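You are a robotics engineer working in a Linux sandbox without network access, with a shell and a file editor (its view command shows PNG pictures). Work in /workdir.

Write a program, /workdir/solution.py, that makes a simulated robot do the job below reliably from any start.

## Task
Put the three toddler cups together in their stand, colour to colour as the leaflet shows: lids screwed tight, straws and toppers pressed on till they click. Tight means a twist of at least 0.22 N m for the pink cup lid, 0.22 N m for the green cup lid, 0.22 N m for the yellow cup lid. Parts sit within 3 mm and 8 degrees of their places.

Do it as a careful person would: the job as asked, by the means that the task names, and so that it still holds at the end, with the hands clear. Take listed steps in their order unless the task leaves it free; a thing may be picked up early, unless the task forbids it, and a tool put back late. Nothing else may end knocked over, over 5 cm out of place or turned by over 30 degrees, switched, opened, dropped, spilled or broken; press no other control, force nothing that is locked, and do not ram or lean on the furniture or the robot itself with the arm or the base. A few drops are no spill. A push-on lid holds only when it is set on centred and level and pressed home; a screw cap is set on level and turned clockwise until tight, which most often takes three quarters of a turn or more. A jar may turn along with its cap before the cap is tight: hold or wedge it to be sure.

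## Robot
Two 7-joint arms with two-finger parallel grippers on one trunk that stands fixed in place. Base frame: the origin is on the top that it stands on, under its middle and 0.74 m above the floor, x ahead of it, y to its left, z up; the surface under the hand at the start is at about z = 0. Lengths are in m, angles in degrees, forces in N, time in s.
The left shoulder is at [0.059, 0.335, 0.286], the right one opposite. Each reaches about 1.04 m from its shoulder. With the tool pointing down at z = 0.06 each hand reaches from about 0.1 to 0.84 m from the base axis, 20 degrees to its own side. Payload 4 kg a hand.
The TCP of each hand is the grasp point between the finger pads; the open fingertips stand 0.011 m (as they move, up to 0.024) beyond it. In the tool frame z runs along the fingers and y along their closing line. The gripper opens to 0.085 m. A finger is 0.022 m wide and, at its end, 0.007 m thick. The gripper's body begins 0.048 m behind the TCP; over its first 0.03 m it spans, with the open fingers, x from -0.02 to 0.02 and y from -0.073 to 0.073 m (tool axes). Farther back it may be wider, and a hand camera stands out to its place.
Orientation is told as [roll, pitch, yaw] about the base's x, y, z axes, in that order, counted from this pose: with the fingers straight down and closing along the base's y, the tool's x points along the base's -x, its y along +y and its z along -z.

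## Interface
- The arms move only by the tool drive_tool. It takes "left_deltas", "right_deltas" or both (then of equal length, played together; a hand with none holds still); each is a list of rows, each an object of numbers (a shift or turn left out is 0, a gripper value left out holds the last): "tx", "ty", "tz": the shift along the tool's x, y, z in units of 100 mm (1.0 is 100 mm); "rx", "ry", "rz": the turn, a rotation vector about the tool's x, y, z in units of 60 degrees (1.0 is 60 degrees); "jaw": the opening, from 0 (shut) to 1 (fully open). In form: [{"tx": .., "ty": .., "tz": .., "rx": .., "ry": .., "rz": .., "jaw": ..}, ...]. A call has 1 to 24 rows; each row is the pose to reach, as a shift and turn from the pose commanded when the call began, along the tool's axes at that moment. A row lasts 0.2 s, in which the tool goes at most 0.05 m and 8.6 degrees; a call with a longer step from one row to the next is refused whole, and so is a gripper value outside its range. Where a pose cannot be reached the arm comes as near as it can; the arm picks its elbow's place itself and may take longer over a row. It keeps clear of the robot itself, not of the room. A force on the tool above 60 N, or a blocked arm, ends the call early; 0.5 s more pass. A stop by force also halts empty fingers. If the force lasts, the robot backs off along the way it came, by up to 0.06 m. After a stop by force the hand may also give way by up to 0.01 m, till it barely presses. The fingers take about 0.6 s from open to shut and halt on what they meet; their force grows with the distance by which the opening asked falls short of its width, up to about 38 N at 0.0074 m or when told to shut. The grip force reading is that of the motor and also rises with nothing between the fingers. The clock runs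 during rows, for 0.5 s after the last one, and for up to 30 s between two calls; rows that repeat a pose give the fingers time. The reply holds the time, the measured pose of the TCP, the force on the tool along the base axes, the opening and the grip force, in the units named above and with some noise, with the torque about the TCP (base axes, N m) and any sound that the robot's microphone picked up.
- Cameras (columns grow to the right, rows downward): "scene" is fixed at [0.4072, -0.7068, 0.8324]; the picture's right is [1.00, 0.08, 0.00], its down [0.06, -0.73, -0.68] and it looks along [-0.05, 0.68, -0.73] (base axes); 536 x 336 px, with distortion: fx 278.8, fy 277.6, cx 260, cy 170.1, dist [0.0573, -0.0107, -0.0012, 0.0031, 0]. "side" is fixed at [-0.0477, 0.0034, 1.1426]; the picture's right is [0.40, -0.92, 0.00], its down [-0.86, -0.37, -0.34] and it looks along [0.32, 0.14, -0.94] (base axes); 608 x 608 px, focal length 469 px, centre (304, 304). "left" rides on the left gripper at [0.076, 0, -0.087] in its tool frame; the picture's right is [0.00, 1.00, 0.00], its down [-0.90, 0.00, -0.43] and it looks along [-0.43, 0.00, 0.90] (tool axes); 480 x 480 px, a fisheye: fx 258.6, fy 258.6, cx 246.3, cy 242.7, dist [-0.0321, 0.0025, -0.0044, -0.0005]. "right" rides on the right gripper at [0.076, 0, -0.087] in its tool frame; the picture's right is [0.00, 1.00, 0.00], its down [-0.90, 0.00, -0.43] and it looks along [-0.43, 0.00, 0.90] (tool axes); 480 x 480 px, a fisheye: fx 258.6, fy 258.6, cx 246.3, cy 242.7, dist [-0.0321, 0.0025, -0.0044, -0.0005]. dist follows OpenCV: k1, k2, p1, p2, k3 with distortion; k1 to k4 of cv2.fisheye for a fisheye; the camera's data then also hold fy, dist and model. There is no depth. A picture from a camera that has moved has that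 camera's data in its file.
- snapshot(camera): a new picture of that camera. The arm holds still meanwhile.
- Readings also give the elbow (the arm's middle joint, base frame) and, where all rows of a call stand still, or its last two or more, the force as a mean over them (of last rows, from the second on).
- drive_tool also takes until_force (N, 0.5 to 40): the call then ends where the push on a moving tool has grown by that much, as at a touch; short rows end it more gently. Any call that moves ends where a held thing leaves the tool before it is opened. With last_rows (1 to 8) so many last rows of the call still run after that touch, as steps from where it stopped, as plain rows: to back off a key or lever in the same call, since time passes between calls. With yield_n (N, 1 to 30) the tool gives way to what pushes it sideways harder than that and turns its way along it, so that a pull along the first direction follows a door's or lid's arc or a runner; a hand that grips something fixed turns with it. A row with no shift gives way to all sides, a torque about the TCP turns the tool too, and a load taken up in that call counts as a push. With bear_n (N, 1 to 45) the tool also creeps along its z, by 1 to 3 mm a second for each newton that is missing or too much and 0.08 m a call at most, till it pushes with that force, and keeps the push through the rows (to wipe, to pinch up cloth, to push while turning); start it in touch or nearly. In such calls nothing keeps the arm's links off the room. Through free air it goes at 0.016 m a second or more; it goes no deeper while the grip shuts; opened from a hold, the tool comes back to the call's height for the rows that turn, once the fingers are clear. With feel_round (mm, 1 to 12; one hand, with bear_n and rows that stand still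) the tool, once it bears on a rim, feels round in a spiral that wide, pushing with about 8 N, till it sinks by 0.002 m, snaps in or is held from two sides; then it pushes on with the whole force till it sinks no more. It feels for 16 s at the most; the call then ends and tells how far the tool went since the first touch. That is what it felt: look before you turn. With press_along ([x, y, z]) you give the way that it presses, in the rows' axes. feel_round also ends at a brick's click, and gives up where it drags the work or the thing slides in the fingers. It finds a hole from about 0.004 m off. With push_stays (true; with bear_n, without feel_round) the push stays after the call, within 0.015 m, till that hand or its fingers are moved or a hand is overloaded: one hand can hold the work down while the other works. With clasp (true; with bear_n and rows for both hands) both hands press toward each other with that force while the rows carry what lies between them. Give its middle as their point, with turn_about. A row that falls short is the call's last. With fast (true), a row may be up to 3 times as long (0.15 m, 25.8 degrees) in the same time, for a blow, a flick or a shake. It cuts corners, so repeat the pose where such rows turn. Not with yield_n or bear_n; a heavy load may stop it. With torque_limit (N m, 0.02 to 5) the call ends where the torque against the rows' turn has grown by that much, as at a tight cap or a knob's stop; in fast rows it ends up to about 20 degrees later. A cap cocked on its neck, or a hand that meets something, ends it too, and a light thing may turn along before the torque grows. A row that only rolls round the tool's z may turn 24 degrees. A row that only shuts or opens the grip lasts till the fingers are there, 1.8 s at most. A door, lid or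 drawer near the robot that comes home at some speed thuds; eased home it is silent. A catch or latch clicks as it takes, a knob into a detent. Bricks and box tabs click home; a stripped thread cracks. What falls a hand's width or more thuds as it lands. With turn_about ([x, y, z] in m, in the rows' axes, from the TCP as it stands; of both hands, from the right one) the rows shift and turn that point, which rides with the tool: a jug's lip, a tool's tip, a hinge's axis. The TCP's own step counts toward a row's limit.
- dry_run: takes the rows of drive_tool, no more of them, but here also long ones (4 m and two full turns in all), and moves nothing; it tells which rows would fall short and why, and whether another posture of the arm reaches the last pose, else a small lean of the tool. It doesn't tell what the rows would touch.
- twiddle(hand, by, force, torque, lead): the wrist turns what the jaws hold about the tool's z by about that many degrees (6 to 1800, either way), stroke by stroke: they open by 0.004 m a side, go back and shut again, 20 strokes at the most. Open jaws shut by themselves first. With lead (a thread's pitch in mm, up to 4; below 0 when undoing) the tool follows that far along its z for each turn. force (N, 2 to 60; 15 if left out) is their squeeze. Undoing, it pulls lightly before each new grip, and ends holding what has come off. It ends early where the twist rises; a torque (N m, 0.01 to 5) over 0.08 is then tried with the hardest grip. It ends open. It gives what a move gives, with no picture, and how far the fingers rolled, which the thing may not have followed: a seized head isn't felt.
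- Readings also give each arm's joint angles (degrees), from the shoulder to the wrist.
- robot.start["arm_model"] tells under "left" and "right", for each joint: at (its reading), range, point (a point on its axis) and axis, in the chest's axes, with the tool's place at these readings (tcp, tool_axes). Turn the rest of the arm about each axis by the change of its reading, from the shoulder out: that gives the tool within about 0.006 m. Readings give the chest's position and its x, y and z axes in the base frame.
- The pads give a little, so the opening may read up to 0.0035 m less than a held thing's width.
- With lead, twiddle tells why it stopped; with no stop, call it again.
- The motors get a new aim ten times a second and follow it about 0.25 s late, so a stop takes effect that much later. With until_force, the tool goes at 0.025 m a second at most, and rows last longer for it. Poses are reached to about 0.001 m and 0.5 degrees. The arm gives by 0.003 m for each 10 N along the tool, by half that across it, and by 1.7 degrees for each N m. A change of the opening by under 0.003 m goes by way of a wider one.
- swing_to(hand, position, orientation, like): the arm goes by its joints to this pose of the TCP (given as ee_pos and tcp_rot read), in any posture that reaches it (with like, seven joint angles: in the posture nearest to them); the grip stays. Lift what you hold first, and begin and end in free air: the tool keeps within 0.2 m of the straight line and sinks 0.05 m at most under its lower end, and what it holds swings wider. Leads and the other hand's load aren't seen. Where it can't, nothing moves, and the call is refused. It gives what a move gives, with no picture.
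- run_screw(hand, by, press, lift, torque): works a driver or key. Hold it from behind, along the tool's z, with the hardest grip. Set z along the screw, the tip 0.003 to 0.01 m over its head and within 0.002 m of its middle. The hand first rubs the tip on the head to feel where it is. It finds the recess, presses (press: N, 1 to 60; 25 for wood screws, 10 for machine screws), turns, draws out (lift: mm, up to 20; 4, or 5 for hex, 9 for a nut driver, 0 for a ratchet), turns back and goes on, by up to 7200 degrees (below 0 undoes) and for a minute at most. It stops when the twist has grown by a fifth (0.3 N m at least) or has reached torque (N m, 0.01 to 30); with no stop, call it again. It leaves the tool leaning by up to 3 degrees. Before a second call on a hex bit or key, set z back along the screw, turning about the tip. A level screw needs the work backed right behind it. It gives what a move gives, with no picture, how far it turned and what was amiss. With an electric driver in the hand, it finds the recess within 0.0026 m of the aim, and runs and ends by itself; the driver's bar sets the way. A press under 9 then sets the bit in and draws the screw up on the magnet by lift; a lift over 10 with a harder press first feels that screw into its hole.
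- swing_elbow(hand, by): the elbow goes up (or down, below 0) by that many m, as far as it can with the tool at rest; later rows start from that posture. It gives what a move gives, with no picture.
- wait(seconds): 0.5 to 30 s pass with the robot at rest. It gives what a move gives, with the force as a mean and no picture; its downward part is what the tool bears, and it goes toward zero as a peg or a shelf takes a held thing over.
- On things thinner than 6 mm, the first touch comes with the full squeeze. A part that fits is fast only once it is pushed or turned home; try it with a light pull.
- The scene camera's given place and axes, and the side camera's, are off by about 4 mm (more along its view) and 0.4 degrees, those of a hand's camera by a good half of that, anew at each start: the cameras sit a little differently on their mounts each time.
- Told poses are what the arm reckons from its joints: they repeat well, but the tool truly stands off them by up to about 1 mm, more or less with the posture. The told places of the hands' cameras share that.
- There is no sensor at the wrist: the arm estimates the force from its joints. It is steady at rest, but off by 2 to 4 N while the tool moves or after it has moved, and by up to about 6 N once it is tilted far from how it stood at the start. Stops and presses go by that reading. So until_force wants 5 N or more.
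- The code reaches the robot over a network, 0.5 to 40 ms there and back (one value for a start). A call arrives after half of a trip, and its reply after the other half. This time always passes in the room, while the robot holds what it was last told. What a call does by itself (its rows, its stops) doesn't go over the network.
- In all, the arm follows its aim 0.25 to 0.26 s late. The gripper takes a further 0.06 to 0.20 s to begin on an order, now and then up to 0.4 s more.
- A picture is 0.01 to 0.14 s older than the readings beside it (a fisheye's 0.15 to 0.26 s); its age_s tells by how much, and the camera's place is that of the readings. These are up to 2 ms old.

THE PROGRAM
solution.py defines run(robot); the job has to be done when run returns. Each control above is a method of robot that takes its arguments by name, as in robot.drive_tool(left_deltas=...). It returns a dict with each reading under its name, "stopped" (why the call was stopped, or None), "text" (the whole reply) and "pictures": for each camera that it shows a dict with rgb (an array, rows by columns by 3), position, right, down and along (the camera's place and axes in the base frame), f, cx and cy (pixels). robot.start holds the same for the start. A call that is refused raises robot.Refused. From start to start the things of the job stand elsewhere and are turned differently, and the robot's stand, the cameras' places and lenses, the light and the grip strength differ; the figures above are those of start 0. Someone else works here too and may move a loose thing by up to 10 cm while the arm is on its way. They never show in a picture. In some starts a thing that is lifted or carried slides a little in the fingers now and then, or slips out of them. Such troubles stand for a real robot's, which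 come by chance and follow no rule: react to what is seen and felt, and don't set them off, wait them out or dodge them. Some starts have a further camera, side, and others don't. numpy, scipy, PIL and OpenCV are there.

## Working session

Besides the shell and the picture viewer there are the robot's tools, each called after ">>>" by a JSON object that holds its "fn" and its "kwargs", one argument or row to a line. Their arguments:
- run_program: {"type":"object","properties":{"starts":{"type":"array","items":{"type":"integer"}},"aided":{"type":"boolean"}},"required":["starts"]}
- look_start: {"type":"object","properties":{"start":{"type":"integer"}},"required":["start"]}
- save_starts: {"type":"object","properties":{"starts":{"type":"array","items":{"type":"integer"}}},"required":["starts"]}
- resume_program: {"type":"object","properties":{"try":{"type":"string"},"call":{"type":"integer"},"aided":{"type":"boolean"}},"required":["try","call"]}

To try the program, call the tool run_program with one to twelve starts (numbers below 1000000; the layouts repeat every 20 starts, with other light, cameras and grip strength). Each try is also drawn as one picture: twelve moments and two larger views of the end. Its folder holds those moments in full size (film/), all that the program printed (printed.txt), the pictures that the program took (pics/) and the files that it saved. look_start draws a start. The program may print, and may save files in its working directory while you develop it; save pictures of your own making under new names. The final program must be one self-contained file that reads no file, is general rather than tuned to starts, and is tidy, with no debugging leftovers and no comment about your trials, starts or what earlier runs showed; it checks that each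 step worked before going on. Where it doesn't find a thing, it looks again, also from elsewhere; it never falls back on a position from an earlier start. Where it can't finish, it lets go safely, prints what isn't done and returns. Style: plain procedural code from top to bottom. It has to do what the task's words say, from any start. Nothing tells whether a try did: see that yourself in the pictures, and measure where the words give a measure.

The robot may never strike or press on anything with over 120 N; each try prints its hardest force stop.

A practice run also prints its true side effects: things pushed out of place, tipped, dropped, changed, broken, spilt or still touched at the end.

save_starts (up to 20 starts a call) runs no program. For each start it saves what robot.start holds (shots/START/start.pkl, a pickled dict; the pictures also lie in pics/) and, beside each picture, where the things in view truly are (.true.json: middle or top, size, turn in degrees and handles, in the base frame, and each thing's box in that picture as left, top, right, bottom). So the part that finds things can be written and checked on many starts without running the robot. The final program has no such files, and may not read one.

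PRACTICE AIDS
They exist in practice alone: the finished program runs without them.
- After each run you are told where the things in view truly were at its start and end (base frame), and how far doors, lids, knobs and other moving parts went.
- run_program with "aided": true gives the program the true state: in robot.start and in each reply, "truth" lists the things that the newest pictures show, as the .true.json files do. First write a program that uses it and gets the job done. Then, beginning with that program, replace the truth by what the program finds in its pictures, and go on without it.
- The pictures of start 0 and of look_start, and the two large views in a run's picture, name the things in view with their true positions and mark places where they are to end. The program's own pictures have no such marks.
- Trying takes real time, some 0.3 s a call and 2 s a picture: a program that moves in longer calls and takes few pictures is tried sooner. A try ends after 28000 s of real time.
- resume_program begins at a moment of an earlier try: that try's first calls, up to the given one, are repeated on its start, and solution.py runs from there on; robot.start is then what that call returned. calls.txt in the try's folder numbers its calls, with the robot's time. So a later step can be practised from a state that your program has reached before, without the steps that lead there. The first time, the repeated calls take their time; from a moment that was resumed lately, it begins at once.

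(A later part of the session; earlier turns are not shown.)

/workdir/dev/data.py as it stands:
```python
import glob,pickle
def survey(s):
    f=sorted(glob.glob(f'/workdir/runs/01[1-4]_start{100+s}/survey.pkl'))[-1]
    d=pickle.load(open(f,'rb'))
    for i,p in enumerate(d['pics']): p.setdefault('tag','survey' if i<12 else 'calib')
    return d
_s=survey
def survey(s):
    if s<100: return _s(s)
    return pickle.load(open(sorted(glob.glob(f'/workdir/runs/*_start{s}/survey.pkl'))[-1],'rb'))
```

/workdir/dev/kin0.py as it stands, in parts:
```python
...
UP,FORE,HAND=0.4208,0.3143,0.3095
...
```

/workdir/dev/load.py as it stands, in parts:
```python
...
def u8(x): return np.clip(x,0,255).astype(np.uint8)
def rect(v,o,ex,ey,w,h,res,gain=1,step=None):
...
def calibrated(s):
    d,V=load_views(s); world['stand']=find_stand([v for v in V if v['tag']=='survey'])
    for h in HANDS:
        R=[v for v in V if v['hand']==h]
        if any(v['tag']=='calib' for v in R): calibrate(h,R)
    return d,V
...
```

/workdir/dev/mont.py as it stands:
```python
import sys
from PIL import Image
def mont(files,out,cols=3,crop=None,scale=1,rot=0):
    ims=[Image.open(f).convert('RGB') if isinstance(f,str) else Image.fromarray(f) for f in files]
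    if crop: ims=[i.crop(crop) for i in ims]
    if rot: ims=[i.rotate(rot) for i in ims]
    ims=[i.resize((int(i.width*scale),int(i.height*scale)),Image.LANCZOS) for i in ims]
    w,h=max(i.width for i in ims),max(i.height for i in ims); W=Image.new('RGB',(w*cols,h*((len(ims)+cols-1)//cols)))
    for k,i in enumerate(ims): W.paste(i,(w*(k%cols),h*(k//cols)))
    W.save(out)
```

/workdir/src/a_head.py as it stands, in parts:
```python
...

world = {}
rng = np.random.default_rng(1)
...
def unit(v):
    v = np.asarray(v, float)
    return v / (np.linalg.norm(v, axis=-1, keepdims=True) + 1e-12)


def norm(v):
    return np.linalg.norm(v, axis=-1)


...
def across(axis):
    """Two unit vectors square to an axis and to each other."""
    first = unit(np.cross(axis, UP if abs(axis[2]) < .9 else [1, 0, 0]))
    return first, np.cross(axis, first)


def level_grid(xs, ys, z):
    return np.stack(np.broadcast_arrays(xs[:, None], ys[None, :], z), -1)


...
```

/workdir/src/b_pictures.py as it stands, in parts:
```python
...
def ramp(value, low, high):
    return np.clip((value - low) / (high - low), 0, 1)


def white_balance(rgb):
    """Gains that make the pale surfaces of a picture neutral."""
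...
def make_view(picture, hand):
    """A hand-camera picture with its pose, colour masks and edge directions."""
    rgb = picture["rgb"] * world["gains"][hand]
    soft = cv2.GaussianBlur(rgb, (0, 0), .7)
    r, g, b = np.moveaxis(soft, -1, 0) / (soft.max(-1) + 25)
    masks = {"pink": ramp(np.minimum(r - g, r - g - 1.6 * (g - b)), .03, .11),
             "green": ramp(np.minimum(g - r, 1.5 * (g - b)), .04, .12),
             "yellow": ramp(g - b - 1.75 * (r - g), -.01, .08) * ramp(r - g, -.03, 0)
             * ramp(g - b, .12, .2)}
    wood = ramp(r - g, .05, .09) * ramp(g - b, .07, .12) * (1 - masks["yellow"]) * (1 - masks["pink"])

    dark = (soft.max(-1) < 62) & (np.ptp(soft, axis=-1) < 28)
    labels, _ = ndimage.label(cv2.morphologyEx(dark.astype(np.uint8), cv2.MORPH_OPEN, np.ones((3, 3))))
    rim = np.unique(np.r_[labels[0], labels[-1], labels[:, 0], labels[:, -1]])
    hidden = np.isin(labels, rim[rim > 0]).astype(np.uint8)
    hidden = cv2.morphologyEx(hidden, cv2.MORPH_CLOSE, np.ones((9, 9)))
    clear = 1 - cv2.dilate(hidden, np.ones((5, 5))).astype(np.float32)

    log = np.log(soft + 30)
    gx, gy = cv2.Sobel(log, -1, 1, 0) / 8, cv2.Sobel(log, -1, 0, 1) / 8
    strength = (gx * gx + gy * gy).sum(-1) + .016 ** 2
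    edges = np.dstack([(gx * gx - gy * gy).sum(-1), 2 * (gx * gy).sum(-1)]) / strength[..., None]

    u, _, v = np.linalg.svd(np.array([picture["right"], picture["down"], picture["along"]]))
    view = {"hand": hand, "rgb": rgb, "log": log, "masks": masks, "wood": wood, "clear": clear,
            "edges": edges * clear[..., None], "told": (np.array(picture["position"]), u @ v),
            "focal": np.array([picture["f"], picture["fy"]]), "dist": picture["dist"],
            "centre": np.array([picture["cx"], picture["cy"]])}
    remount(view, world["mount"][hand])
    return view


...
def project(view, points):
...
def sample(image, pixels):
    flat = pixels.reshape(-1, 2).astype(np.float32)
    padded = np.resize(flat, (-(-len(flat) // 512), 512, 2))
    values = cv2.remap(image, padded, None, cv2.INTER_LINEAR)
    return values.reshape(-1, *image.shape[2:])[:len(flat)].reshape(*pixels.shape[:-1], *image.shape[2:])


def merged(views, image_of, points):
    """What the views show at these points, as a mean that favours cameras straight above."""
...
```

View /workdir/v/a.png

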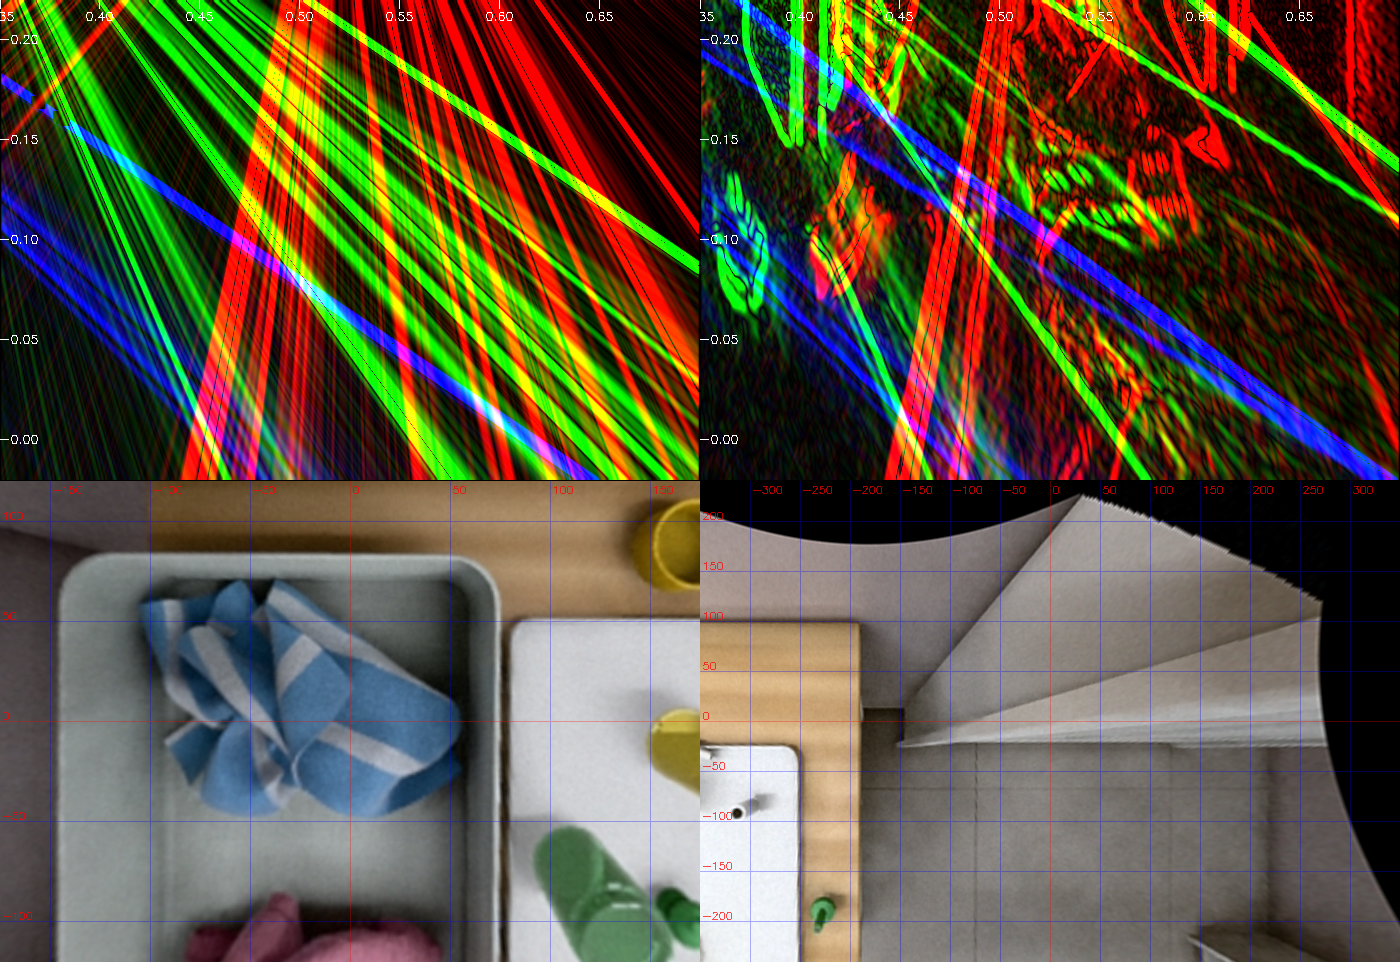

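```bash
cd /workdir
python - <<'EOF'
import re
s=open('/workdir/src/b_pictures.py').read()
a=s.index('    rgb = picture["rgb"] * world'); b=s.index('    dark = (soft')
s=s[:a]+'''    rgb = picture["rgb"] * world["gains"][hand]
    soft = cv2.GaussianBlur(rgb, (0, 0), .7)
    r, g, b = np.moveaxis(soft, -1, 0) / (soft.max(-1) + 25)
    glare = ramp(picture["rgb"][..., 0].astype(np.float32), 235, 252) * ramp(g - b, .42, .32)
    r = np.maximum(r, g + glare * (g - b)) * (glare > 0) + r * (glare == 0)
    masks = {"pink": ramp(np.minimum(r - g, r - g - 1.6 * (g - b)), .06, .14),
             "green": ramp(np.minimum(g - r, 1.5 * (g - b)), .04, .12),
             "yellow": ramp(g - b - 1.75 * (r - g), -.01, .08) * ramp(r - g, -.03, 0)
             * ramp(g - b, .14, .22)}
    wood = ramp(r - g, .04, .08) * ramp(g - b, .07, .12) * (1 - masks["yellow"]) * (1 - masks["pink"])

'''+s[b:]
open('/workdir/src/b_pictures.py','w').write(s)
EOF
cat > src/d_room.py <<'EOF'
# ---------------------------------------------------------------- the room

def match_table(wood, grid, boxes, lows, highs):
    """Where a pattern of boxes (x from, x to, y from, y to, weight) fits the wood best."""
    cell = grid[1, 0, 0] - grid[0, 0, 0]
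    sums = cv2.integral(2 * wood.astype(np.float64) - 1)
    i, j = (np.arange(*np.round((np.array([lows[k], highs[k]]) - grid[0, 0, k]) / cell).astype(int))
            for k in (0, 1))
    score = 0
    for *box, weight in boxes:
        a, b, c, d = np.round(np.array(box) / cell).astype(int)
        rows = [np.clip(i + k, 0, len(wood))[:, None] for k in (a, b)]
        cols = [np.clip(j + k, 0, wood.shape[1]) for k in (c, d)]
        score = score + weight * (sums[rows[1], cols[1]] - sums[rows[0], cols[1]]
                                  - sums[rows[1], cols[0]] + sums[rows[0], cols[0]])
    a, b = np.unravel_index(score.argmax(), score.shape)
    return grid[i[a], j[b], :2] - cell / 2


def find_room(views):
    """The table's far right corner, the rack, the tray and the leaflet's foot."""
    grid = level_grid(np.arange(-.05, .85, .002), np.arange(-.85, .9, .002), .002)
    wood = merged(views, lambda view: view["wood"], grid)
    corner = match_table(wood, grid, [(-.5, 0, 0, .05, 1), (-.5, 0, -.05, 0, -1), (-.1, 0, 0, .3, 1),
                                      (0, .04, 0, .3, -1), (-.44, -.14, .08, .31, -.2),
                                      (-.44, -.14, .81, 1.04, -.2)], (.45, -.8), (.8, -.25))
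    x, y = TRAY_HALF
    outline = [(-x, x, -y, y, -2), (-x - .015, x + .015, -y - .015, y + .015, 1)]
    trays = [match_table(wood, grid, outline, corner + offset - .06, corner + offset + .06)
             for offset in ([-.29, .195], [-.29, .926])]
    foot = corner + [-.2, .56]
    front = [(-.02, 0, -.2, .2, 1), (0, .012, -.2, .2, -1)]
    foot[0] = match_table(wood, grid, front, foot - [.04, .002], foot + [.04, .002])[0]
    world.update(corner=corner, trays=trays, leaflet=foot)


EOF
sed -i 's/^world = {}/# The furniture on the table.\nTRAY_HALF, TRAY_FLOOR, TRAY_RIM = np.array([.168, .138]), .004, .008\n\nworld = {}/' src/a_head.py
cat > dev/t8.py <<'EOF'
exec(open('dev/load.py').read())
T=[]
for s in range(20):
    d,V=calibrated(s); find_room(V[:12]); c=world['corner']
    print(s,c,np.round(world['trays'][0]-c,3),np.round(world['trays'][1]-c,3),np.round(world['leaflet']-c,3))
    if s in (13,19):
        r=world['trays'][0]
        for z in (.004,.014,.040):
            v=min(V[6:12],key=lambda v:norm(v['eye'][:2]-r+[0,.09])); w=min(V[6:12],key=lambda v:norm(v['eye'][:2]-r-[.1,.09]))
            T.append(u8(.5*rect(v,[*r,z],[0,-1,0],[-1,0,0],.3,.36,.0006,step=.02)+.5*rect(w,[*r,z],[0,-1,0],[-1,0,0],.3,.36,.0006,step=.02)))
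mont(T,'v/a.png',cols=3)
EOF
python dev/t8.py
```

```text
0 [ 0.651 -0.459] [-0.292  0.194] [-0.286  0.926] [-0.198  0.56 ]
1 [ 0.643 -0.459] [-0.29   0.194] [-0.284  0.926] [-0.196  0.56 ]
2 [ 0.601 -0.609] [-0.294  0.192] [-0.288  0.922] [-0.204  0.56 ]
3 [ 0.601 -0.609] [-0.294  0.192] [-0.294  0.928] [-0.202  0.56 ]
4 [ 0.655 -0.461] [-0.296  0.196] [-0.298  0.93 ] [-0.206  0.56 ]
5 [ 0.605 -0.609] [-0.29   0.188] [-0.302  0.924] [-0.208  0.56 ]
6 [ 0.651 -0.461] [-0.29   0.194] [-0.292  0.93 ] [-0.2   0.56]
7 [ 0.649 -0.511] [-0.292  0.194] [-0.29   0.924] [-0.2   0.56]
8 [ 0.601 -0.411] [-0.294  0.196] [-0.296  0.93 ] [-0.202  0.56 ]
9 [ 0.593 -0.411] [-0.292  0.194] [-0.286  0.932] [-0.194  0.56 ]
10 [ 0.653 -0.461] [-0.296  0.196] [-0.296  0.928] [-0.204  0.56 ]
11 [ 0.647 -0.463] [-0.282  0.18 ] [-0.29   0.928] [-0.2   0.56]
12 [ 0.599 -0.609] [-0.294  0.192] [-0.292  0.922] [-0.202  0.56 ]
13 [ 0.601 -0.611] [-0.294  0.194] [-0.294  0.924] [-0.202  0.56 ]
14 [ 0.601 -0.407] [-0.292  0.194] [-0.298  0.924] [-0.204  0.56 ]
15 [ 0.603 -0.609] [-0.294  0.192] [-0.296  0.922] [-0.2   0.56]
16 [ 0.657 -0.459] [-0.296  0.196] [-0.3    0.926] [-0.208  0.56 ]
17 [ 0.649 -0.463] [-0.328  0.176] [-0.296  0.93 ] [-0.204  0.56 ]
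18 [ 0.643 -0.455] [-0.288  0.192] [-0.286  0.924] [-0.196  0.56 ]
19 [ 0.601 -0.609] [-0.294  0.192] [-0.294  0.924] [-0.202  0.56 ]
```

View /workdir/v/a.png

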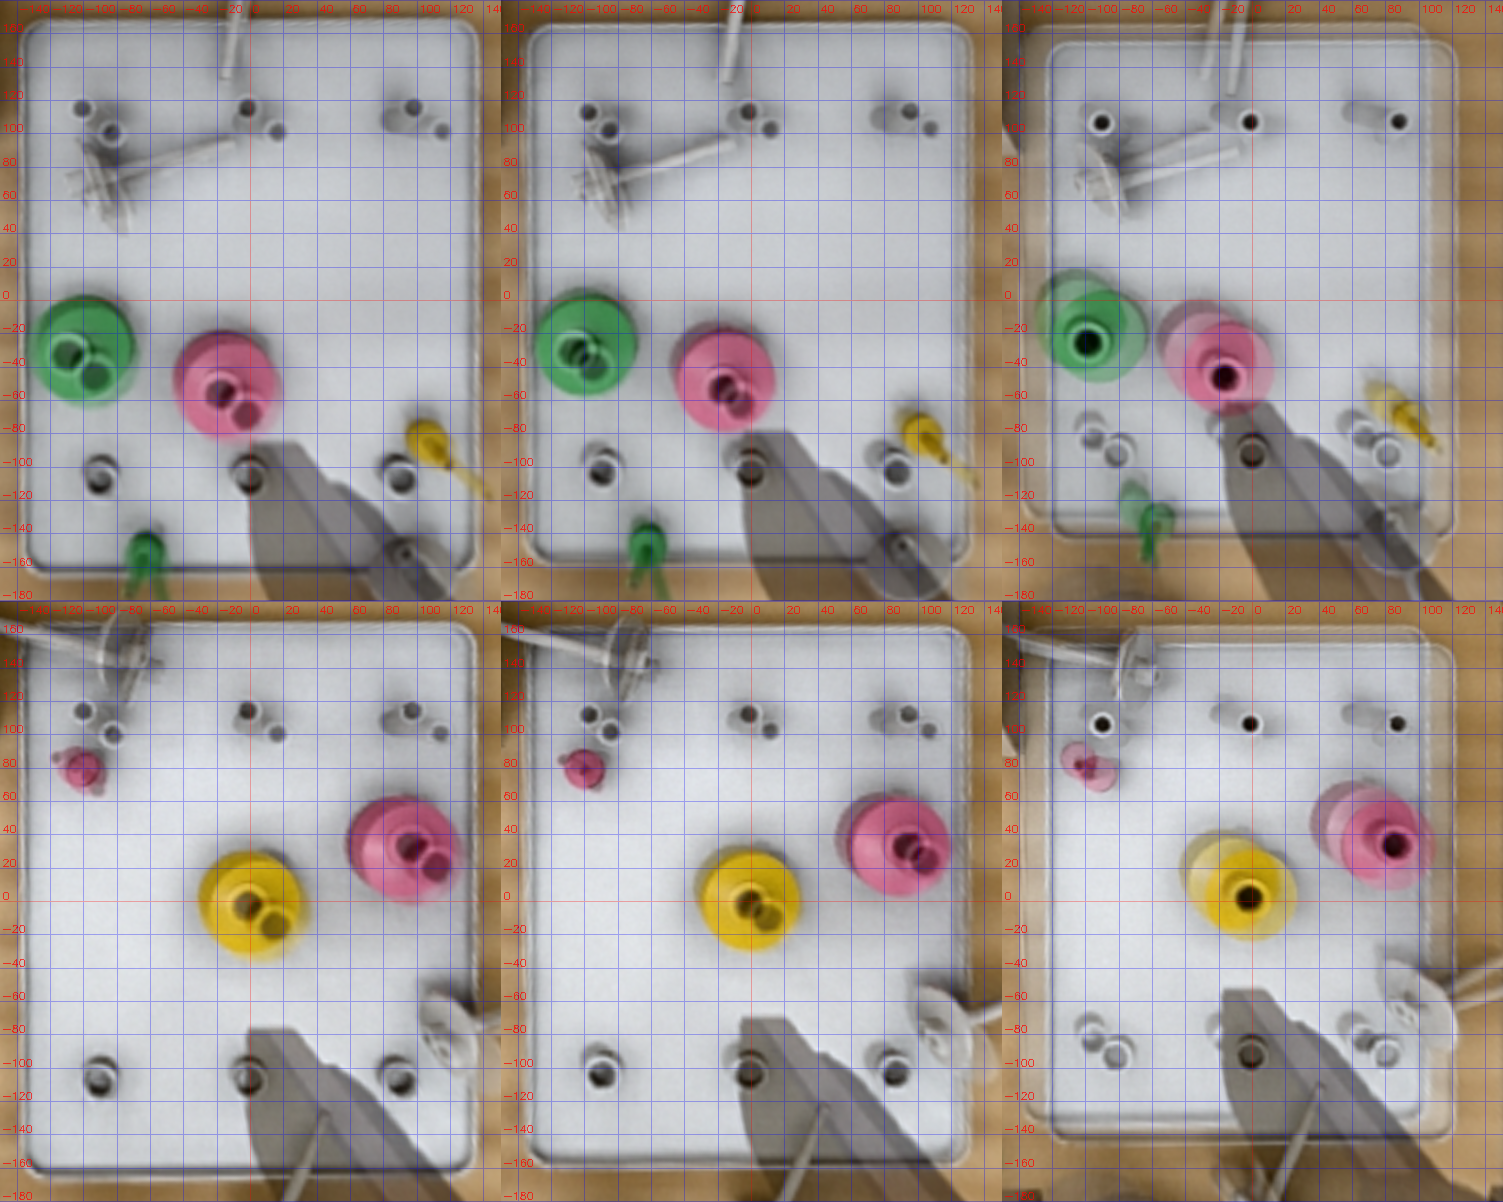

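```bash
cd /workdir
cat > src/e_fit.py <<'EOF'
# ---------------------------------------------------------------- fitting a part to pictures
# A pose is a pair: the middle of the part's foot, and its axis from foot to top.

def length_of(kind):
    return max(z for z, _ in PROFILES[kind])


def middle_of(kind, pose):
    return pose[0] + pose[1] * length_of(kind) / 2


def radius_at(kind, heights):
    """The outer radius of a part at these heights along its axis; negative beyond its ends."""
    z, r = np.array(PROFILES[kind], float).T
    top = np.argmax(z) + 1
    return np.interp(heights, z[1:top] + np.arange(top - 1) * 1e-7, r[1:top], left=-1, right=-1)


def outline(kind, pose, view, above=-1.):
    """A part's visible edges: points, outward normals in the picture, and which bound its shape."""
    foot, axis = pose
    z, r = np.array(PROFILES[kind], float).T
    normals = unit(np.c_[np.diff(z), -np.diff(r)])
    height = (view["eye"] - foot) @ axis
    offset = view["eye"] - foot - height * axis + 1e-6 * across(axis)[0]
    frame = np.array([unit(offset), np.cross(axis, unit(offset)), axis])
    spacing = max(.0025, r.max() / 7)
    rows = []
    for k, (nr, nz) in enumerate(normals):
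        reach = (nr * r[k] - nz * (height - z[k])) / norm(offset)
        if nr > abs(reach):
            c = reach / nr
            count = int(np.ceil(np.hypot(z[k + 1] - z[k], r[k + 1] - r[k]) / spacing))
            for s in np.sqrt(1 - c * c) * np.array([1, -1]):
                for t in (np.arange(count) + .5) / count:
                    rt, zt = r[k] + t * (r[k + 1] - r[k]), z[k] + t * (z[k + 1] - z[k])
                    rows.append([rt * c, rt * s, zt, -nz * c, -nz * s, nr, nr * c, nr * s, nz, 1])
        br, bz = normals[k - 1]
        if k and br * nz - bz * nr > 0:
            count = max(14, int(2 * np.pi * r[k] / spacing))
            for a in np.arange(count) * 2 * np.pi / count:
                c, s = np.cos(a), np.sin(a)
                faces = [n[0] * (norm(offset) * c - r[k]) + n[1] * (height - z[k]) > 0
                         for n in normals[k - 1:k + 1]]
                if faces[0] != faces[1] or (faces[0] and br * nr + bz * nz < .8):
                    rows.append([r[k] * c, r[k] * s, z[k], -s, c, 0,
                                 (br + nr) * c, (br + nr) * s, bz + nz, faces[0] != faces[1]])
    rows = np.array(rows)
    rays = unit([norm(offset), 0, height] - rows[:, :3])
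    steps = np.arange(.002, .1, .002)
    blocked = []
    for way in (1, -1):
        line = rows[:, None, :3] + way * steps[:, None] * rays[:, None]
        blocked.append((norm(line[..., :2]) < radius_at(kind, line[..., 2]) - .0005).any(1))
    shown = ~blocked[0] & (rows[:, 2] >= above)
    points = foot + rows[shown, :3] @ frame
    here, along, out = (project(view, points + .001 * d @ frame)
                        for d in (np.zeros(3), rows[shown, 3:6], rows[shown, 6:9]))
    normal = unit(along - here)[:, ::-1] * [1, -1]
    normal *= np.where(np.sum(normal * (out - here), 1) < 0, -1, 1)[:, None]
    return points, normal, (rows[shown, 9] > 0) & ~blocked[1][shown]


def shifted(points, pivot, twists):
    """Points moved by each twist (a shift, and a turn in radians about the pivot)."""
    turns = Rotation.from_rotvec(twists[:, 3:]).as_matrix()
    return (points - pivot) @ turns.transpose(0, 2, 1) + (pivot + twists[:, :3])[:, None]


def shifted_pose(pose, pivot, twist):
    foot, tip = shifted(np.array([pose[0], pose[0] + pose[1]]), pivot, twist[None])[0]
    return foot, unit(tip - foot)


def freedoms(shifts, turns=()):
    """The ways a pose may be off, each as a twist of its likely size."""
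    return np.array([[*s, 0, 0, 0] for s in shifts] + [[0, 0, 0, *np.radians(t)] for t in turns], float)


def match(kind, colour, pose, views, twists, pivot, width=1.5, above=-1.):
    """How well the pictures show the part at each twist of this pose (about 0 to 1)."""
    total, weight = np.zeros(len(twists)), 0
    for view in views:
        points, normal, bounds = outline(kind, pose, view, above)
        seen = sample(view["clear"], project(view, points)) > .5 if len(points) else []
        if np.sum(seen) < 8:
            continue
        pixels = project(view, shifted(points[seen], pivot, twists))
        normal, bounds = normal[seen], bounds[seen]
        double = np.c_[normal[:, 0] ** 2 - normal[:, 1] ** 2, 2 * normal[:, 0] * normal[:, 1]]
        score = (sample(view["edges" if width < 2 else "soft edges"], pixels) * double).sum(-1).mean(1)
        if colour and bounds.any():
            mask, step = view["masks"][colour], normal[bounds] * width
            inside, outside = (sample(mask, pixels[:, bounds] + way * step) for way in (-1, 1))
            score = .4 * score + .6 * (inside - outside).mean(1)
        total, weight = total + seen.mean() * score, weight + seen.mean()
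    return total / max(weight, .5)


def search(kind, colour, pose, views, ways, rounds=5, tries=200, above=-1.):
    """The best matching pose near a guess, by ever closer random tries; and its match."""
    pivot = middle_of(kind, pose)
    mean, spread, score = np.zeros(len(ways)), np.eye(len(ways)), 0
    for k in range(rounds):
        steps = rng.multivariate_normal(np.zeros(len(ways)), spread, tries)
        steps[0] = 0
        twist = mean @ ways
        scores = match(kind, colour, shifted_pose(pose, pivot, twist), views, steps @ ways,
                       pivot + twist[:3], 3 if k < rounds - 3 else 1.5, above)
        ranks = np.argsort(.004 * ((mean + steps) ** 2).sum(1) - scores)
        elite = steps[ranks[:tries // 12]] - steps[ranks[0]]
        mean, score = mean + steps[ranks[0]], scores[ranks[0]]
        spread = .7 * elite.T @ elite / len(elite) + .1 * spread
    return shifted_pose(pose, pivot, mean @ ways), score


def nearest_edges(view, pixels, normal, reach):
    """How far along each normal the picture's edge lies, and how clear it is (0 to 1)."""
    offsets = np.arange(-reach - 1, reach + 1.01, .5)
    line = pixels[:, None] + offsets[:, None] * normal[:, None]
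    rgb = sample(view["rgb"], line)
    slope = ndimage.gaussian_filter1d(norm(rgb[:, 2:] - rgb[:, :-2]), 1, axis=1)
    crest = (slope[:, 1:-1] >= slope[:, :-2]) & (slope[:, 1:-1] > slope[:, 2:])
    k = (slope[:, 1:-1] * crest * np.exp(-(offsets[2:-2] / reach) ** 2)).argmax(1)
    rows = np.arange(len(k))
    before, top, after = (slope[rows, k + i] for i in range(3))
    offset = offsets[2 + k] + .25 * np.clip((after - before) / (2 * top - before - after + 1e-6), -2, 2)
    return offset, crest[rows, k] * ramp(top, 2, 12) * (sample(view["clear"], pixels) > .9)


def polish(kind, pose, views, ways, prior=None, above=-1.):
    """The pose fitted to the pictures' edges, and the share of its outline that lies on them."""
    start = prior or pose
    pivot = middle_of(kind, start)
    twist = np.r_[middle_of(kind, pose) - pivot, np.cross(start[1], pose[1])]
    x, share = np.r_[np.linalg.lstsq(ways.T, twist, rcond=None)[0], 0], 0
    for reach in (2.5, 2, 1.5, 1.5):
        twist = x[:-1] @ ways
        pose = shifted_pose(start, pivot, twist)
        slopes, offsets, weights = [], [], []
        for view in views:
            points, normal, bounds = outline(kind, pose, view, above)
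            if len(points) < 8:
                continue
            pixels = project(view, points)
            moved = project(view, shifted(points, pivot + twist[:3], ways * .1))
            offset, weight = nearest_edges(view, pixels, normal, reach)
            seen = sample(view["clear"], pixels) > .9
            slopes.append(np.c_[10 * ((moved - pixels) * normal).sum(-1).T, .5 * bounds][seen])
            offsets.append((offset - .5 * x[-1] * bounds)[seen])
            weights.append(weight[seen])
        if sum(map(len, weights)) < 12:
            return pose, 0
        slope, offset, weight = (np.concatenate(a) for a in (slopes, offsets, weights))
        step = np.zeros(len(x))
        for _ in range(6):
            miss = offset - slope @ step
            w = weight / (1 + (miss / (.3 * reach)) ** 2) ** 2
            step = np.linalg.solve(slope.T * w @ slope + np.eye(len(x)), slope.T * w @ offset - x)
        x, share = x + step, np.mean(weight * (np.abs(miss) < .8))
    return shifted_pose(start, pivot, x[:-1] @ ways), share


EOF
python - <<'EOF'
s=open('/workdir/src/b_pictures.py').read()
s=s.replace('''/ strength[..., None]
''','''
    edges *= (clear / strength)[..., None]
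''').replace(''' 2 * (gx * gy).sum(-1)]) \n''',''' 2 * (gx * gy).sum(-1)])\n''').replace('''"log": log, ''','').replace('''"edges": edges * clear[..., None], "told"''','''"edges": edges, "soft edges": 1.3 * cv2.GaussianBlur(edges, (0, 0), 1.3),
            "told"''')
open('/workdir/src/b_pictures.py','w').write(s)
EOF
cat >> dev/load.py <<'EOF'
def overlay(v,items,size=None,n=260,gain=1,c=None):
    kind,pose=items[0][:2]; c=middle_of(kind,pose) if c is None else c; uv=project(v,c); half=(size or max(length_of(kind),.06)*1.35)/2/norm(c-v['eye'])*v['focal'][0]; k=n/2/half
    M=np.array([[k,0,n/2-k*uv[0]],[0,k,n/2-k*uv[1]]]); im=u8(cv2.warpAffine(v['rgb']*gain,M,(n,n),flags=cv2.INTER_CUBIC)).copy()
    for it in items:
        p,nm,b=outline(it[0],it[1],v,*it[2:])
        for q,bb in zip(project(v,p),b):
            x,y=M@[*q,1]
            if abs(x)<1e4 and abs(y)<1e4: cv2.circle(im,(int(round(x*16)),int(round(y*16))),12,(0,0,255) if bb else (255,0,0),-1,cv2.LINE_AA,4)
    return im
def kind_of(name):
    for k,n in (('boot','boot'),('cup','toddler'),('seal','seal'),('lid','lid'),('straw','drinking'),('topper','topper')):
        if n in name: break
    else: return None,None
    c=[c for c in COLOURS if c in name]+[{'r':'pink','f':'green','c':'yellow'}.get(name[0])]
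    return k,c[0]
def loadpic(f,h='right'):
    P=pickle.load(open(f,'rb')); world.setdefault('mount',{h:np.zeros(6) for h in HANDS}); world['gains']={h:white_balance(P['rgb']).astype(np.float32)}; return make_view(P,h)
EOF
ls runs/005_start28/*.pkl runs/003_start8/*.pkl runs/002_start0/*.pkl runs/009*/*.pkl runs/010*/*.pkl| xargs -n1 basename | tr '\n' ' '
cat > dev/t9.py <<'EOF'
exec(open('dev/load.py').read())
T=[]
for s in (120,135):
    d,V=calibrated(s)
    for t in d['truth']:
        k,c=kind_of(t['name'])
        if not k or t['tilt']>3: continue
        pose=(np.array([*t['centre'][:2],t['foot_top_z'][0]]),UP)
        vs=sorted([v for v in V if sample(v['clear'],project(v,middle_of(k,pose)[None]))[0]>.5],key=lambda v:norm(v['eye']-pose[0]))[:5]
        if not vs: continue
        t0=time.time(); p,sc=search(k,c,(pose[0]+[.005,-.004,0],UP),vs,freedoms(np.diag([.006,.006,.002]))); t1=time.time()
        q,sh=polish(k,p,vs,freedoms(np.diag([.004,.004,.003])))
        print(s,c,k,np.round((p[0]-pose[0])*1e3,1),'%.2f'%sc,np.round((q[0]-pose[0])*1e3,1),'%.2f'%sh,'t %.2f %.2f'%(t1-t0,time.time()-t1),'dist %.2f'%norm(vs[0]['eye']-pose[0]))
        if norm(vs[0]['eye']-pose[0])<.33: T.append(overlay(vs[0],[(k,q)]))
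mont(T[:18],'v/a.png',cols=6)
EOF
python dev/t9.py
```

```text
l0.pkl l1.pkl l2.pkl l3.pkl l4.pkl l5.pkl l6.pkl leaf0.pkl leaf1.pkl leaf2.pkl leaf3.pkl leaf4.pkl r0.pkl r1.pkl r2.pkl r3.pkl r4.pkl r5.pkl r6.pkl boot_at.pkl boot_held.pkl boot_hover.pkl boot_in.pkl boot_over.pkl cup_at.pkl cup_held.pkl cup_hover.pkl cup_in.pkl cup_over.pkl cup_side0.pkl cup_side0_pose.pkl cup_side90.pkl cup_side90_pose.pkl lid_at.pkl lid_held.pkl lid_hover.pkl lid_side0.pkl lid_side0_pose.pkl lid_side90.pkl lid_side90_pose.pkl seal_at.pkl seal_held.pkl seal_hover.pkl seal_in.pkl seal_over.pkl seal_side0.pkl seal_side0_pose.pkl seal_side90.pkl seal_side90_pose.pkl boot_at.pkl boot_held.pkl boot_hover.pkl boot_in.pkl boot_over.pkl cup_at.pkl cup_held.pkl cup_hover.pkl cup_in.pkl cup_over.pkl lid_at.pkl lid_held.pkl lid_hover.pkl lid_over.pkl seal_at.pkl seal_held.pkl seal_hover.pkl seal_in.pkl seal_over.pkl hold0.pkl hold1.pkl hold2.pkl lid_on.pkl frog_at.pkl frog_held.pkl frog_hover.pkl frog_on.pkl frog_over.pkl straw_at.pkl straw_held.pkl straw_hover.pkl straw_in.pkl straw_on.pkl straw_over.pkl straw_side.pkl 120 pink boot [ 0.7 -3.3  3.7] 0.88 [-0.1 -1.2  0.8] 0.72 t 0.18 0.09 dist 0.29
120 pink cup [ 2.1 -1.1 -1.6] 0.64 [ 2.1 -1.4 -2.1] 0.48 t 0.25 0.11 dist 0.27
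120 green boot [ 0.3 -1.1  1.1] 0.87 [-0.1 -0.5  0.5] 0.69 t 0.19 0.09 dist 0.48
120 green cup [-0.2 -2.4  0.2] 0.71 [-0.3 -3.1 -0.3] 0.60 t 0.23 0.11 dist 0.44
120 yellow boot [ 2.1 -3.2  2. ] 0.72 [ 1.2 -2.1  1.3] 0.57 t 0.17 0.09 dist 0.48
120 yellow cup [-0.7 -2.7  0. ] 0.76 [-1.5 -3.9  0.6] 0.53 t 0.21 0.11 dist 0.38
120 pink lid [ 0.1  0.3 -0.1] 0.90 [-0.2  0.4 -1. ] 0.87 t 0.17 0.09 dist 0.38
120 pink straw [-1.1  0.3  0.2] 0.53 [-1.4  0.4 -0.5] 0.45 t 0.16 0.07 dist 0.38
120 pink topper [-2. -1.  1.] 0.46 [-1.3 -1.2  0.1] 0.67 t 0.17 0.07 dist 0.45
120 green lid [-0.1 -2.8 -1. ] 0.87 [-0.1 -0.4 -0.6] 0.89 t 0.11 0.05 dist 0.32
120 green straw [ 0.2  0.6 -0.2] 0.77 [0.4 0.5 0. ] 0.81 t 0.11 0.05 dist 0.40
120 green topper [-0.9 -1.7 -0.1] 0.59 [-0.7 -1.2  0.1] 0.82 t 0.12 0.07 dist 0.45
135 pink boot [-1.3 -1.3  1.8] 0.66 [-1.2 -1.3 -0.2] 0.59 t 0.18 0.08 dist 0.37
135 pink cup [-1.7 -0.7 -2.4] 0.66 [-1.1 -0.7 -3. ] 0.43 t 0.23 0.11 dist 0.36
135 green boot [-1.4  0.5 -0.3] 0.91 [-0.2  0.5 -0.5] 0.60 t 0.20 0.09 dist 0.24
135 green cup [-0.3 -0.8 -1.2] 0.77 [-0.8 -0.2 -2.9] 0.58 t 0.26 0.10 dist 0.40
135 yellow boot [-1.   0.3  1.6] 0.78 [-0.9 -0.3  0.7] 0.79 t 0.14 0.06 dist 0.40
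135 yellow cup [-0.2 -6.   3.3] 0.70 [ 0.4 -6.6  5. ] 0.58 t 0.22 0.12 dist 0.29
135 pink lid [ 0.1 -0.2 -1.3] 0.82 [ 0.8  0.4 -1.8] 0.67 t 0.18 0.09 dist 0.40
135 pink straw [ 0.7 -0.3  0.1] 0.51 [ 0.4 -0.8 -2.3] 0.60 t 0.18 0.07 dist 0.46
135 pink topper [-0.3 -1.3  0.3] 0.73 [-0.5  0.3 -0.1] 0.81 t 0.17 0.10 dist 0.30
135 green lid [ 0.6  0.  -1.3] 0.80 [ 1.   0.2 -2. ] 0.78 t 0.19 0.09 dist 0.42
135 green straw [-0.7 -2.2 -2.5] 0.74 [-0.8 -3.1 -3.5] 0.77 t 0.10 0.04 dist 0.50
135 green topper [-1.1  0.   1. ] 0.73 [-0.9  0.1  0.4] 0.85 t 0.18 0.10 dist 0.47
```

View /workdir/v/a.png

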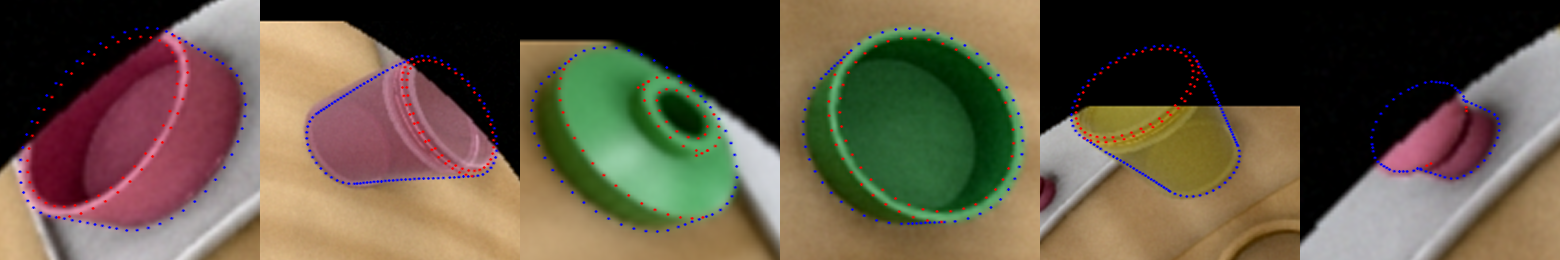

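```bash
cd /workdir; python -c "
import json,glob
seen=set()
for f in glob.glob('shots/*/pics/*.true.json'):
    for t in json.load(open(f))['things']:
        if t['name'] not in seen: seen.add(t['name']); print(t['name'],t['size'],t['foot_top_z'])
"; cat > dev/t10.py <<'EOF'
exec(open('dev/load.py').read())
T=[]
def tryfit(f,k,c,foot,gain=1.2):
    v=loadpic(f); pose=(np.array(foot,float),UP)
    w=freedoms(np.diag([.004,.004,.004]),np.diag([1,1,0])[:2]); p,sc=search(k,c,pose,[v],w,rounds=7); q,sh=polish(k,p,[v],w)
    print(f,np.round(q[0],4),'%.2f %.2f'%(sc,sh)); T.append(overlay(v,[(k,q)],n=420,gain=gain,size=max(length_of(k),.045)*(1.3 if k in('cup','seal') else 1.7)))
r='runs/005_start28/'
tryfit(r+'boot_hover.pkl','boot','green',[.271,.429,.004])
tryfit(r+'cup_hover.pkl','cup','green',[.402,.574,.004])
tryfit(r+'lid_hover.pkl','lid','green',[.358,-.138,.004])
r='runs/003_start8/'
for n,k,c,dz in (('cup','cup','green',.081),('seal','seal',None,.097),('lid','lid','green',.016)):
    p,R=pickle.load(open(r+n+'_side0_pose.pkl','rb')); tryfit(r+n+'_side0.pkl',k,c,p-[0,0,dz])
r='runs/010_start28/'
tryfit(r+'frog_hover.pkl','topper','green',[.521,.483,0])
tryfit(glob.glob('runs/0[01][09]*/straw_hover.pkl')[0],'straw','green',[.314,-.375,0])
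mont(T,'v/a.png',cols=4)
EOF
python dev/t10.py
```

```text
bamboo cup stand [0.3, 0.1, 0.026] [0.0, 0.026]
pink cup boot [0.058, 0.058, 0.034] [0.004, 0.038]
pink toddler cup [0.052, 0.052, 0.095] [0.0, 0.095]
straw seal [0.048, 0.048, 0.098] [-0.024, 0.058]
green cup boot [0.058, 0.058, 0.034] [0.004, 0.038]
green toddler cup [0.052, 0.052, 0.095] [0.004, 0.099]
yellow cup boot [0.058, 0.058, 0.034] [0.004, 0.038]
yellow toddler cup [0.052, 0.052, 0.095] [0.0, 0.095]
pink cup lid [0.058, 0.058, 0.037] [0.004, 0.041]
pink drinking straw [0.023, 0.023, 0.052] [0.0, 0.052]
rabbit topper [0.028, 0.028, 0.057] [0.0, 0.057]
green cup lid [0.058, 0.058, 0.037] [0.004, 0.041]
green drinking straw [0.023, 0.023, 0.052] [0.004, 0.056]
frog topper [0.028, 0.028, 0.043] [0.004, 0.047]
runs/005_start28/boot_hover.pkl [0.2731 0.4294 0.0024] 0.97 0.77
runs/005_start28/cup_hover.pkl [0.4012 0.583  0.0064] 0.77 0.58
runs/005_start28/lid_hover.pkl [ 0.3577 -0.1376 -0.0016] 0.94 0.87
runs/003_start8/cup_side0.pkl [0.3589 0.0027 0.217 ] 0.50 0.50
runs/003_start8/seal_side0.pkl [ 0.3592 -0.0061  0.2012] 0.59 0.67
runs/003_start8/lid_side0.pkl [0.3571 0.0047 0.2835] 0.15 0.45
runs/010_start28/frog_hover.pkl [0.5223 0.4853 0.0018] 0.85 0.75
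runs/010_start28/straw_hover.pkl [ 0.3133 -0.3761  0.0003] 0.88 0.83
```

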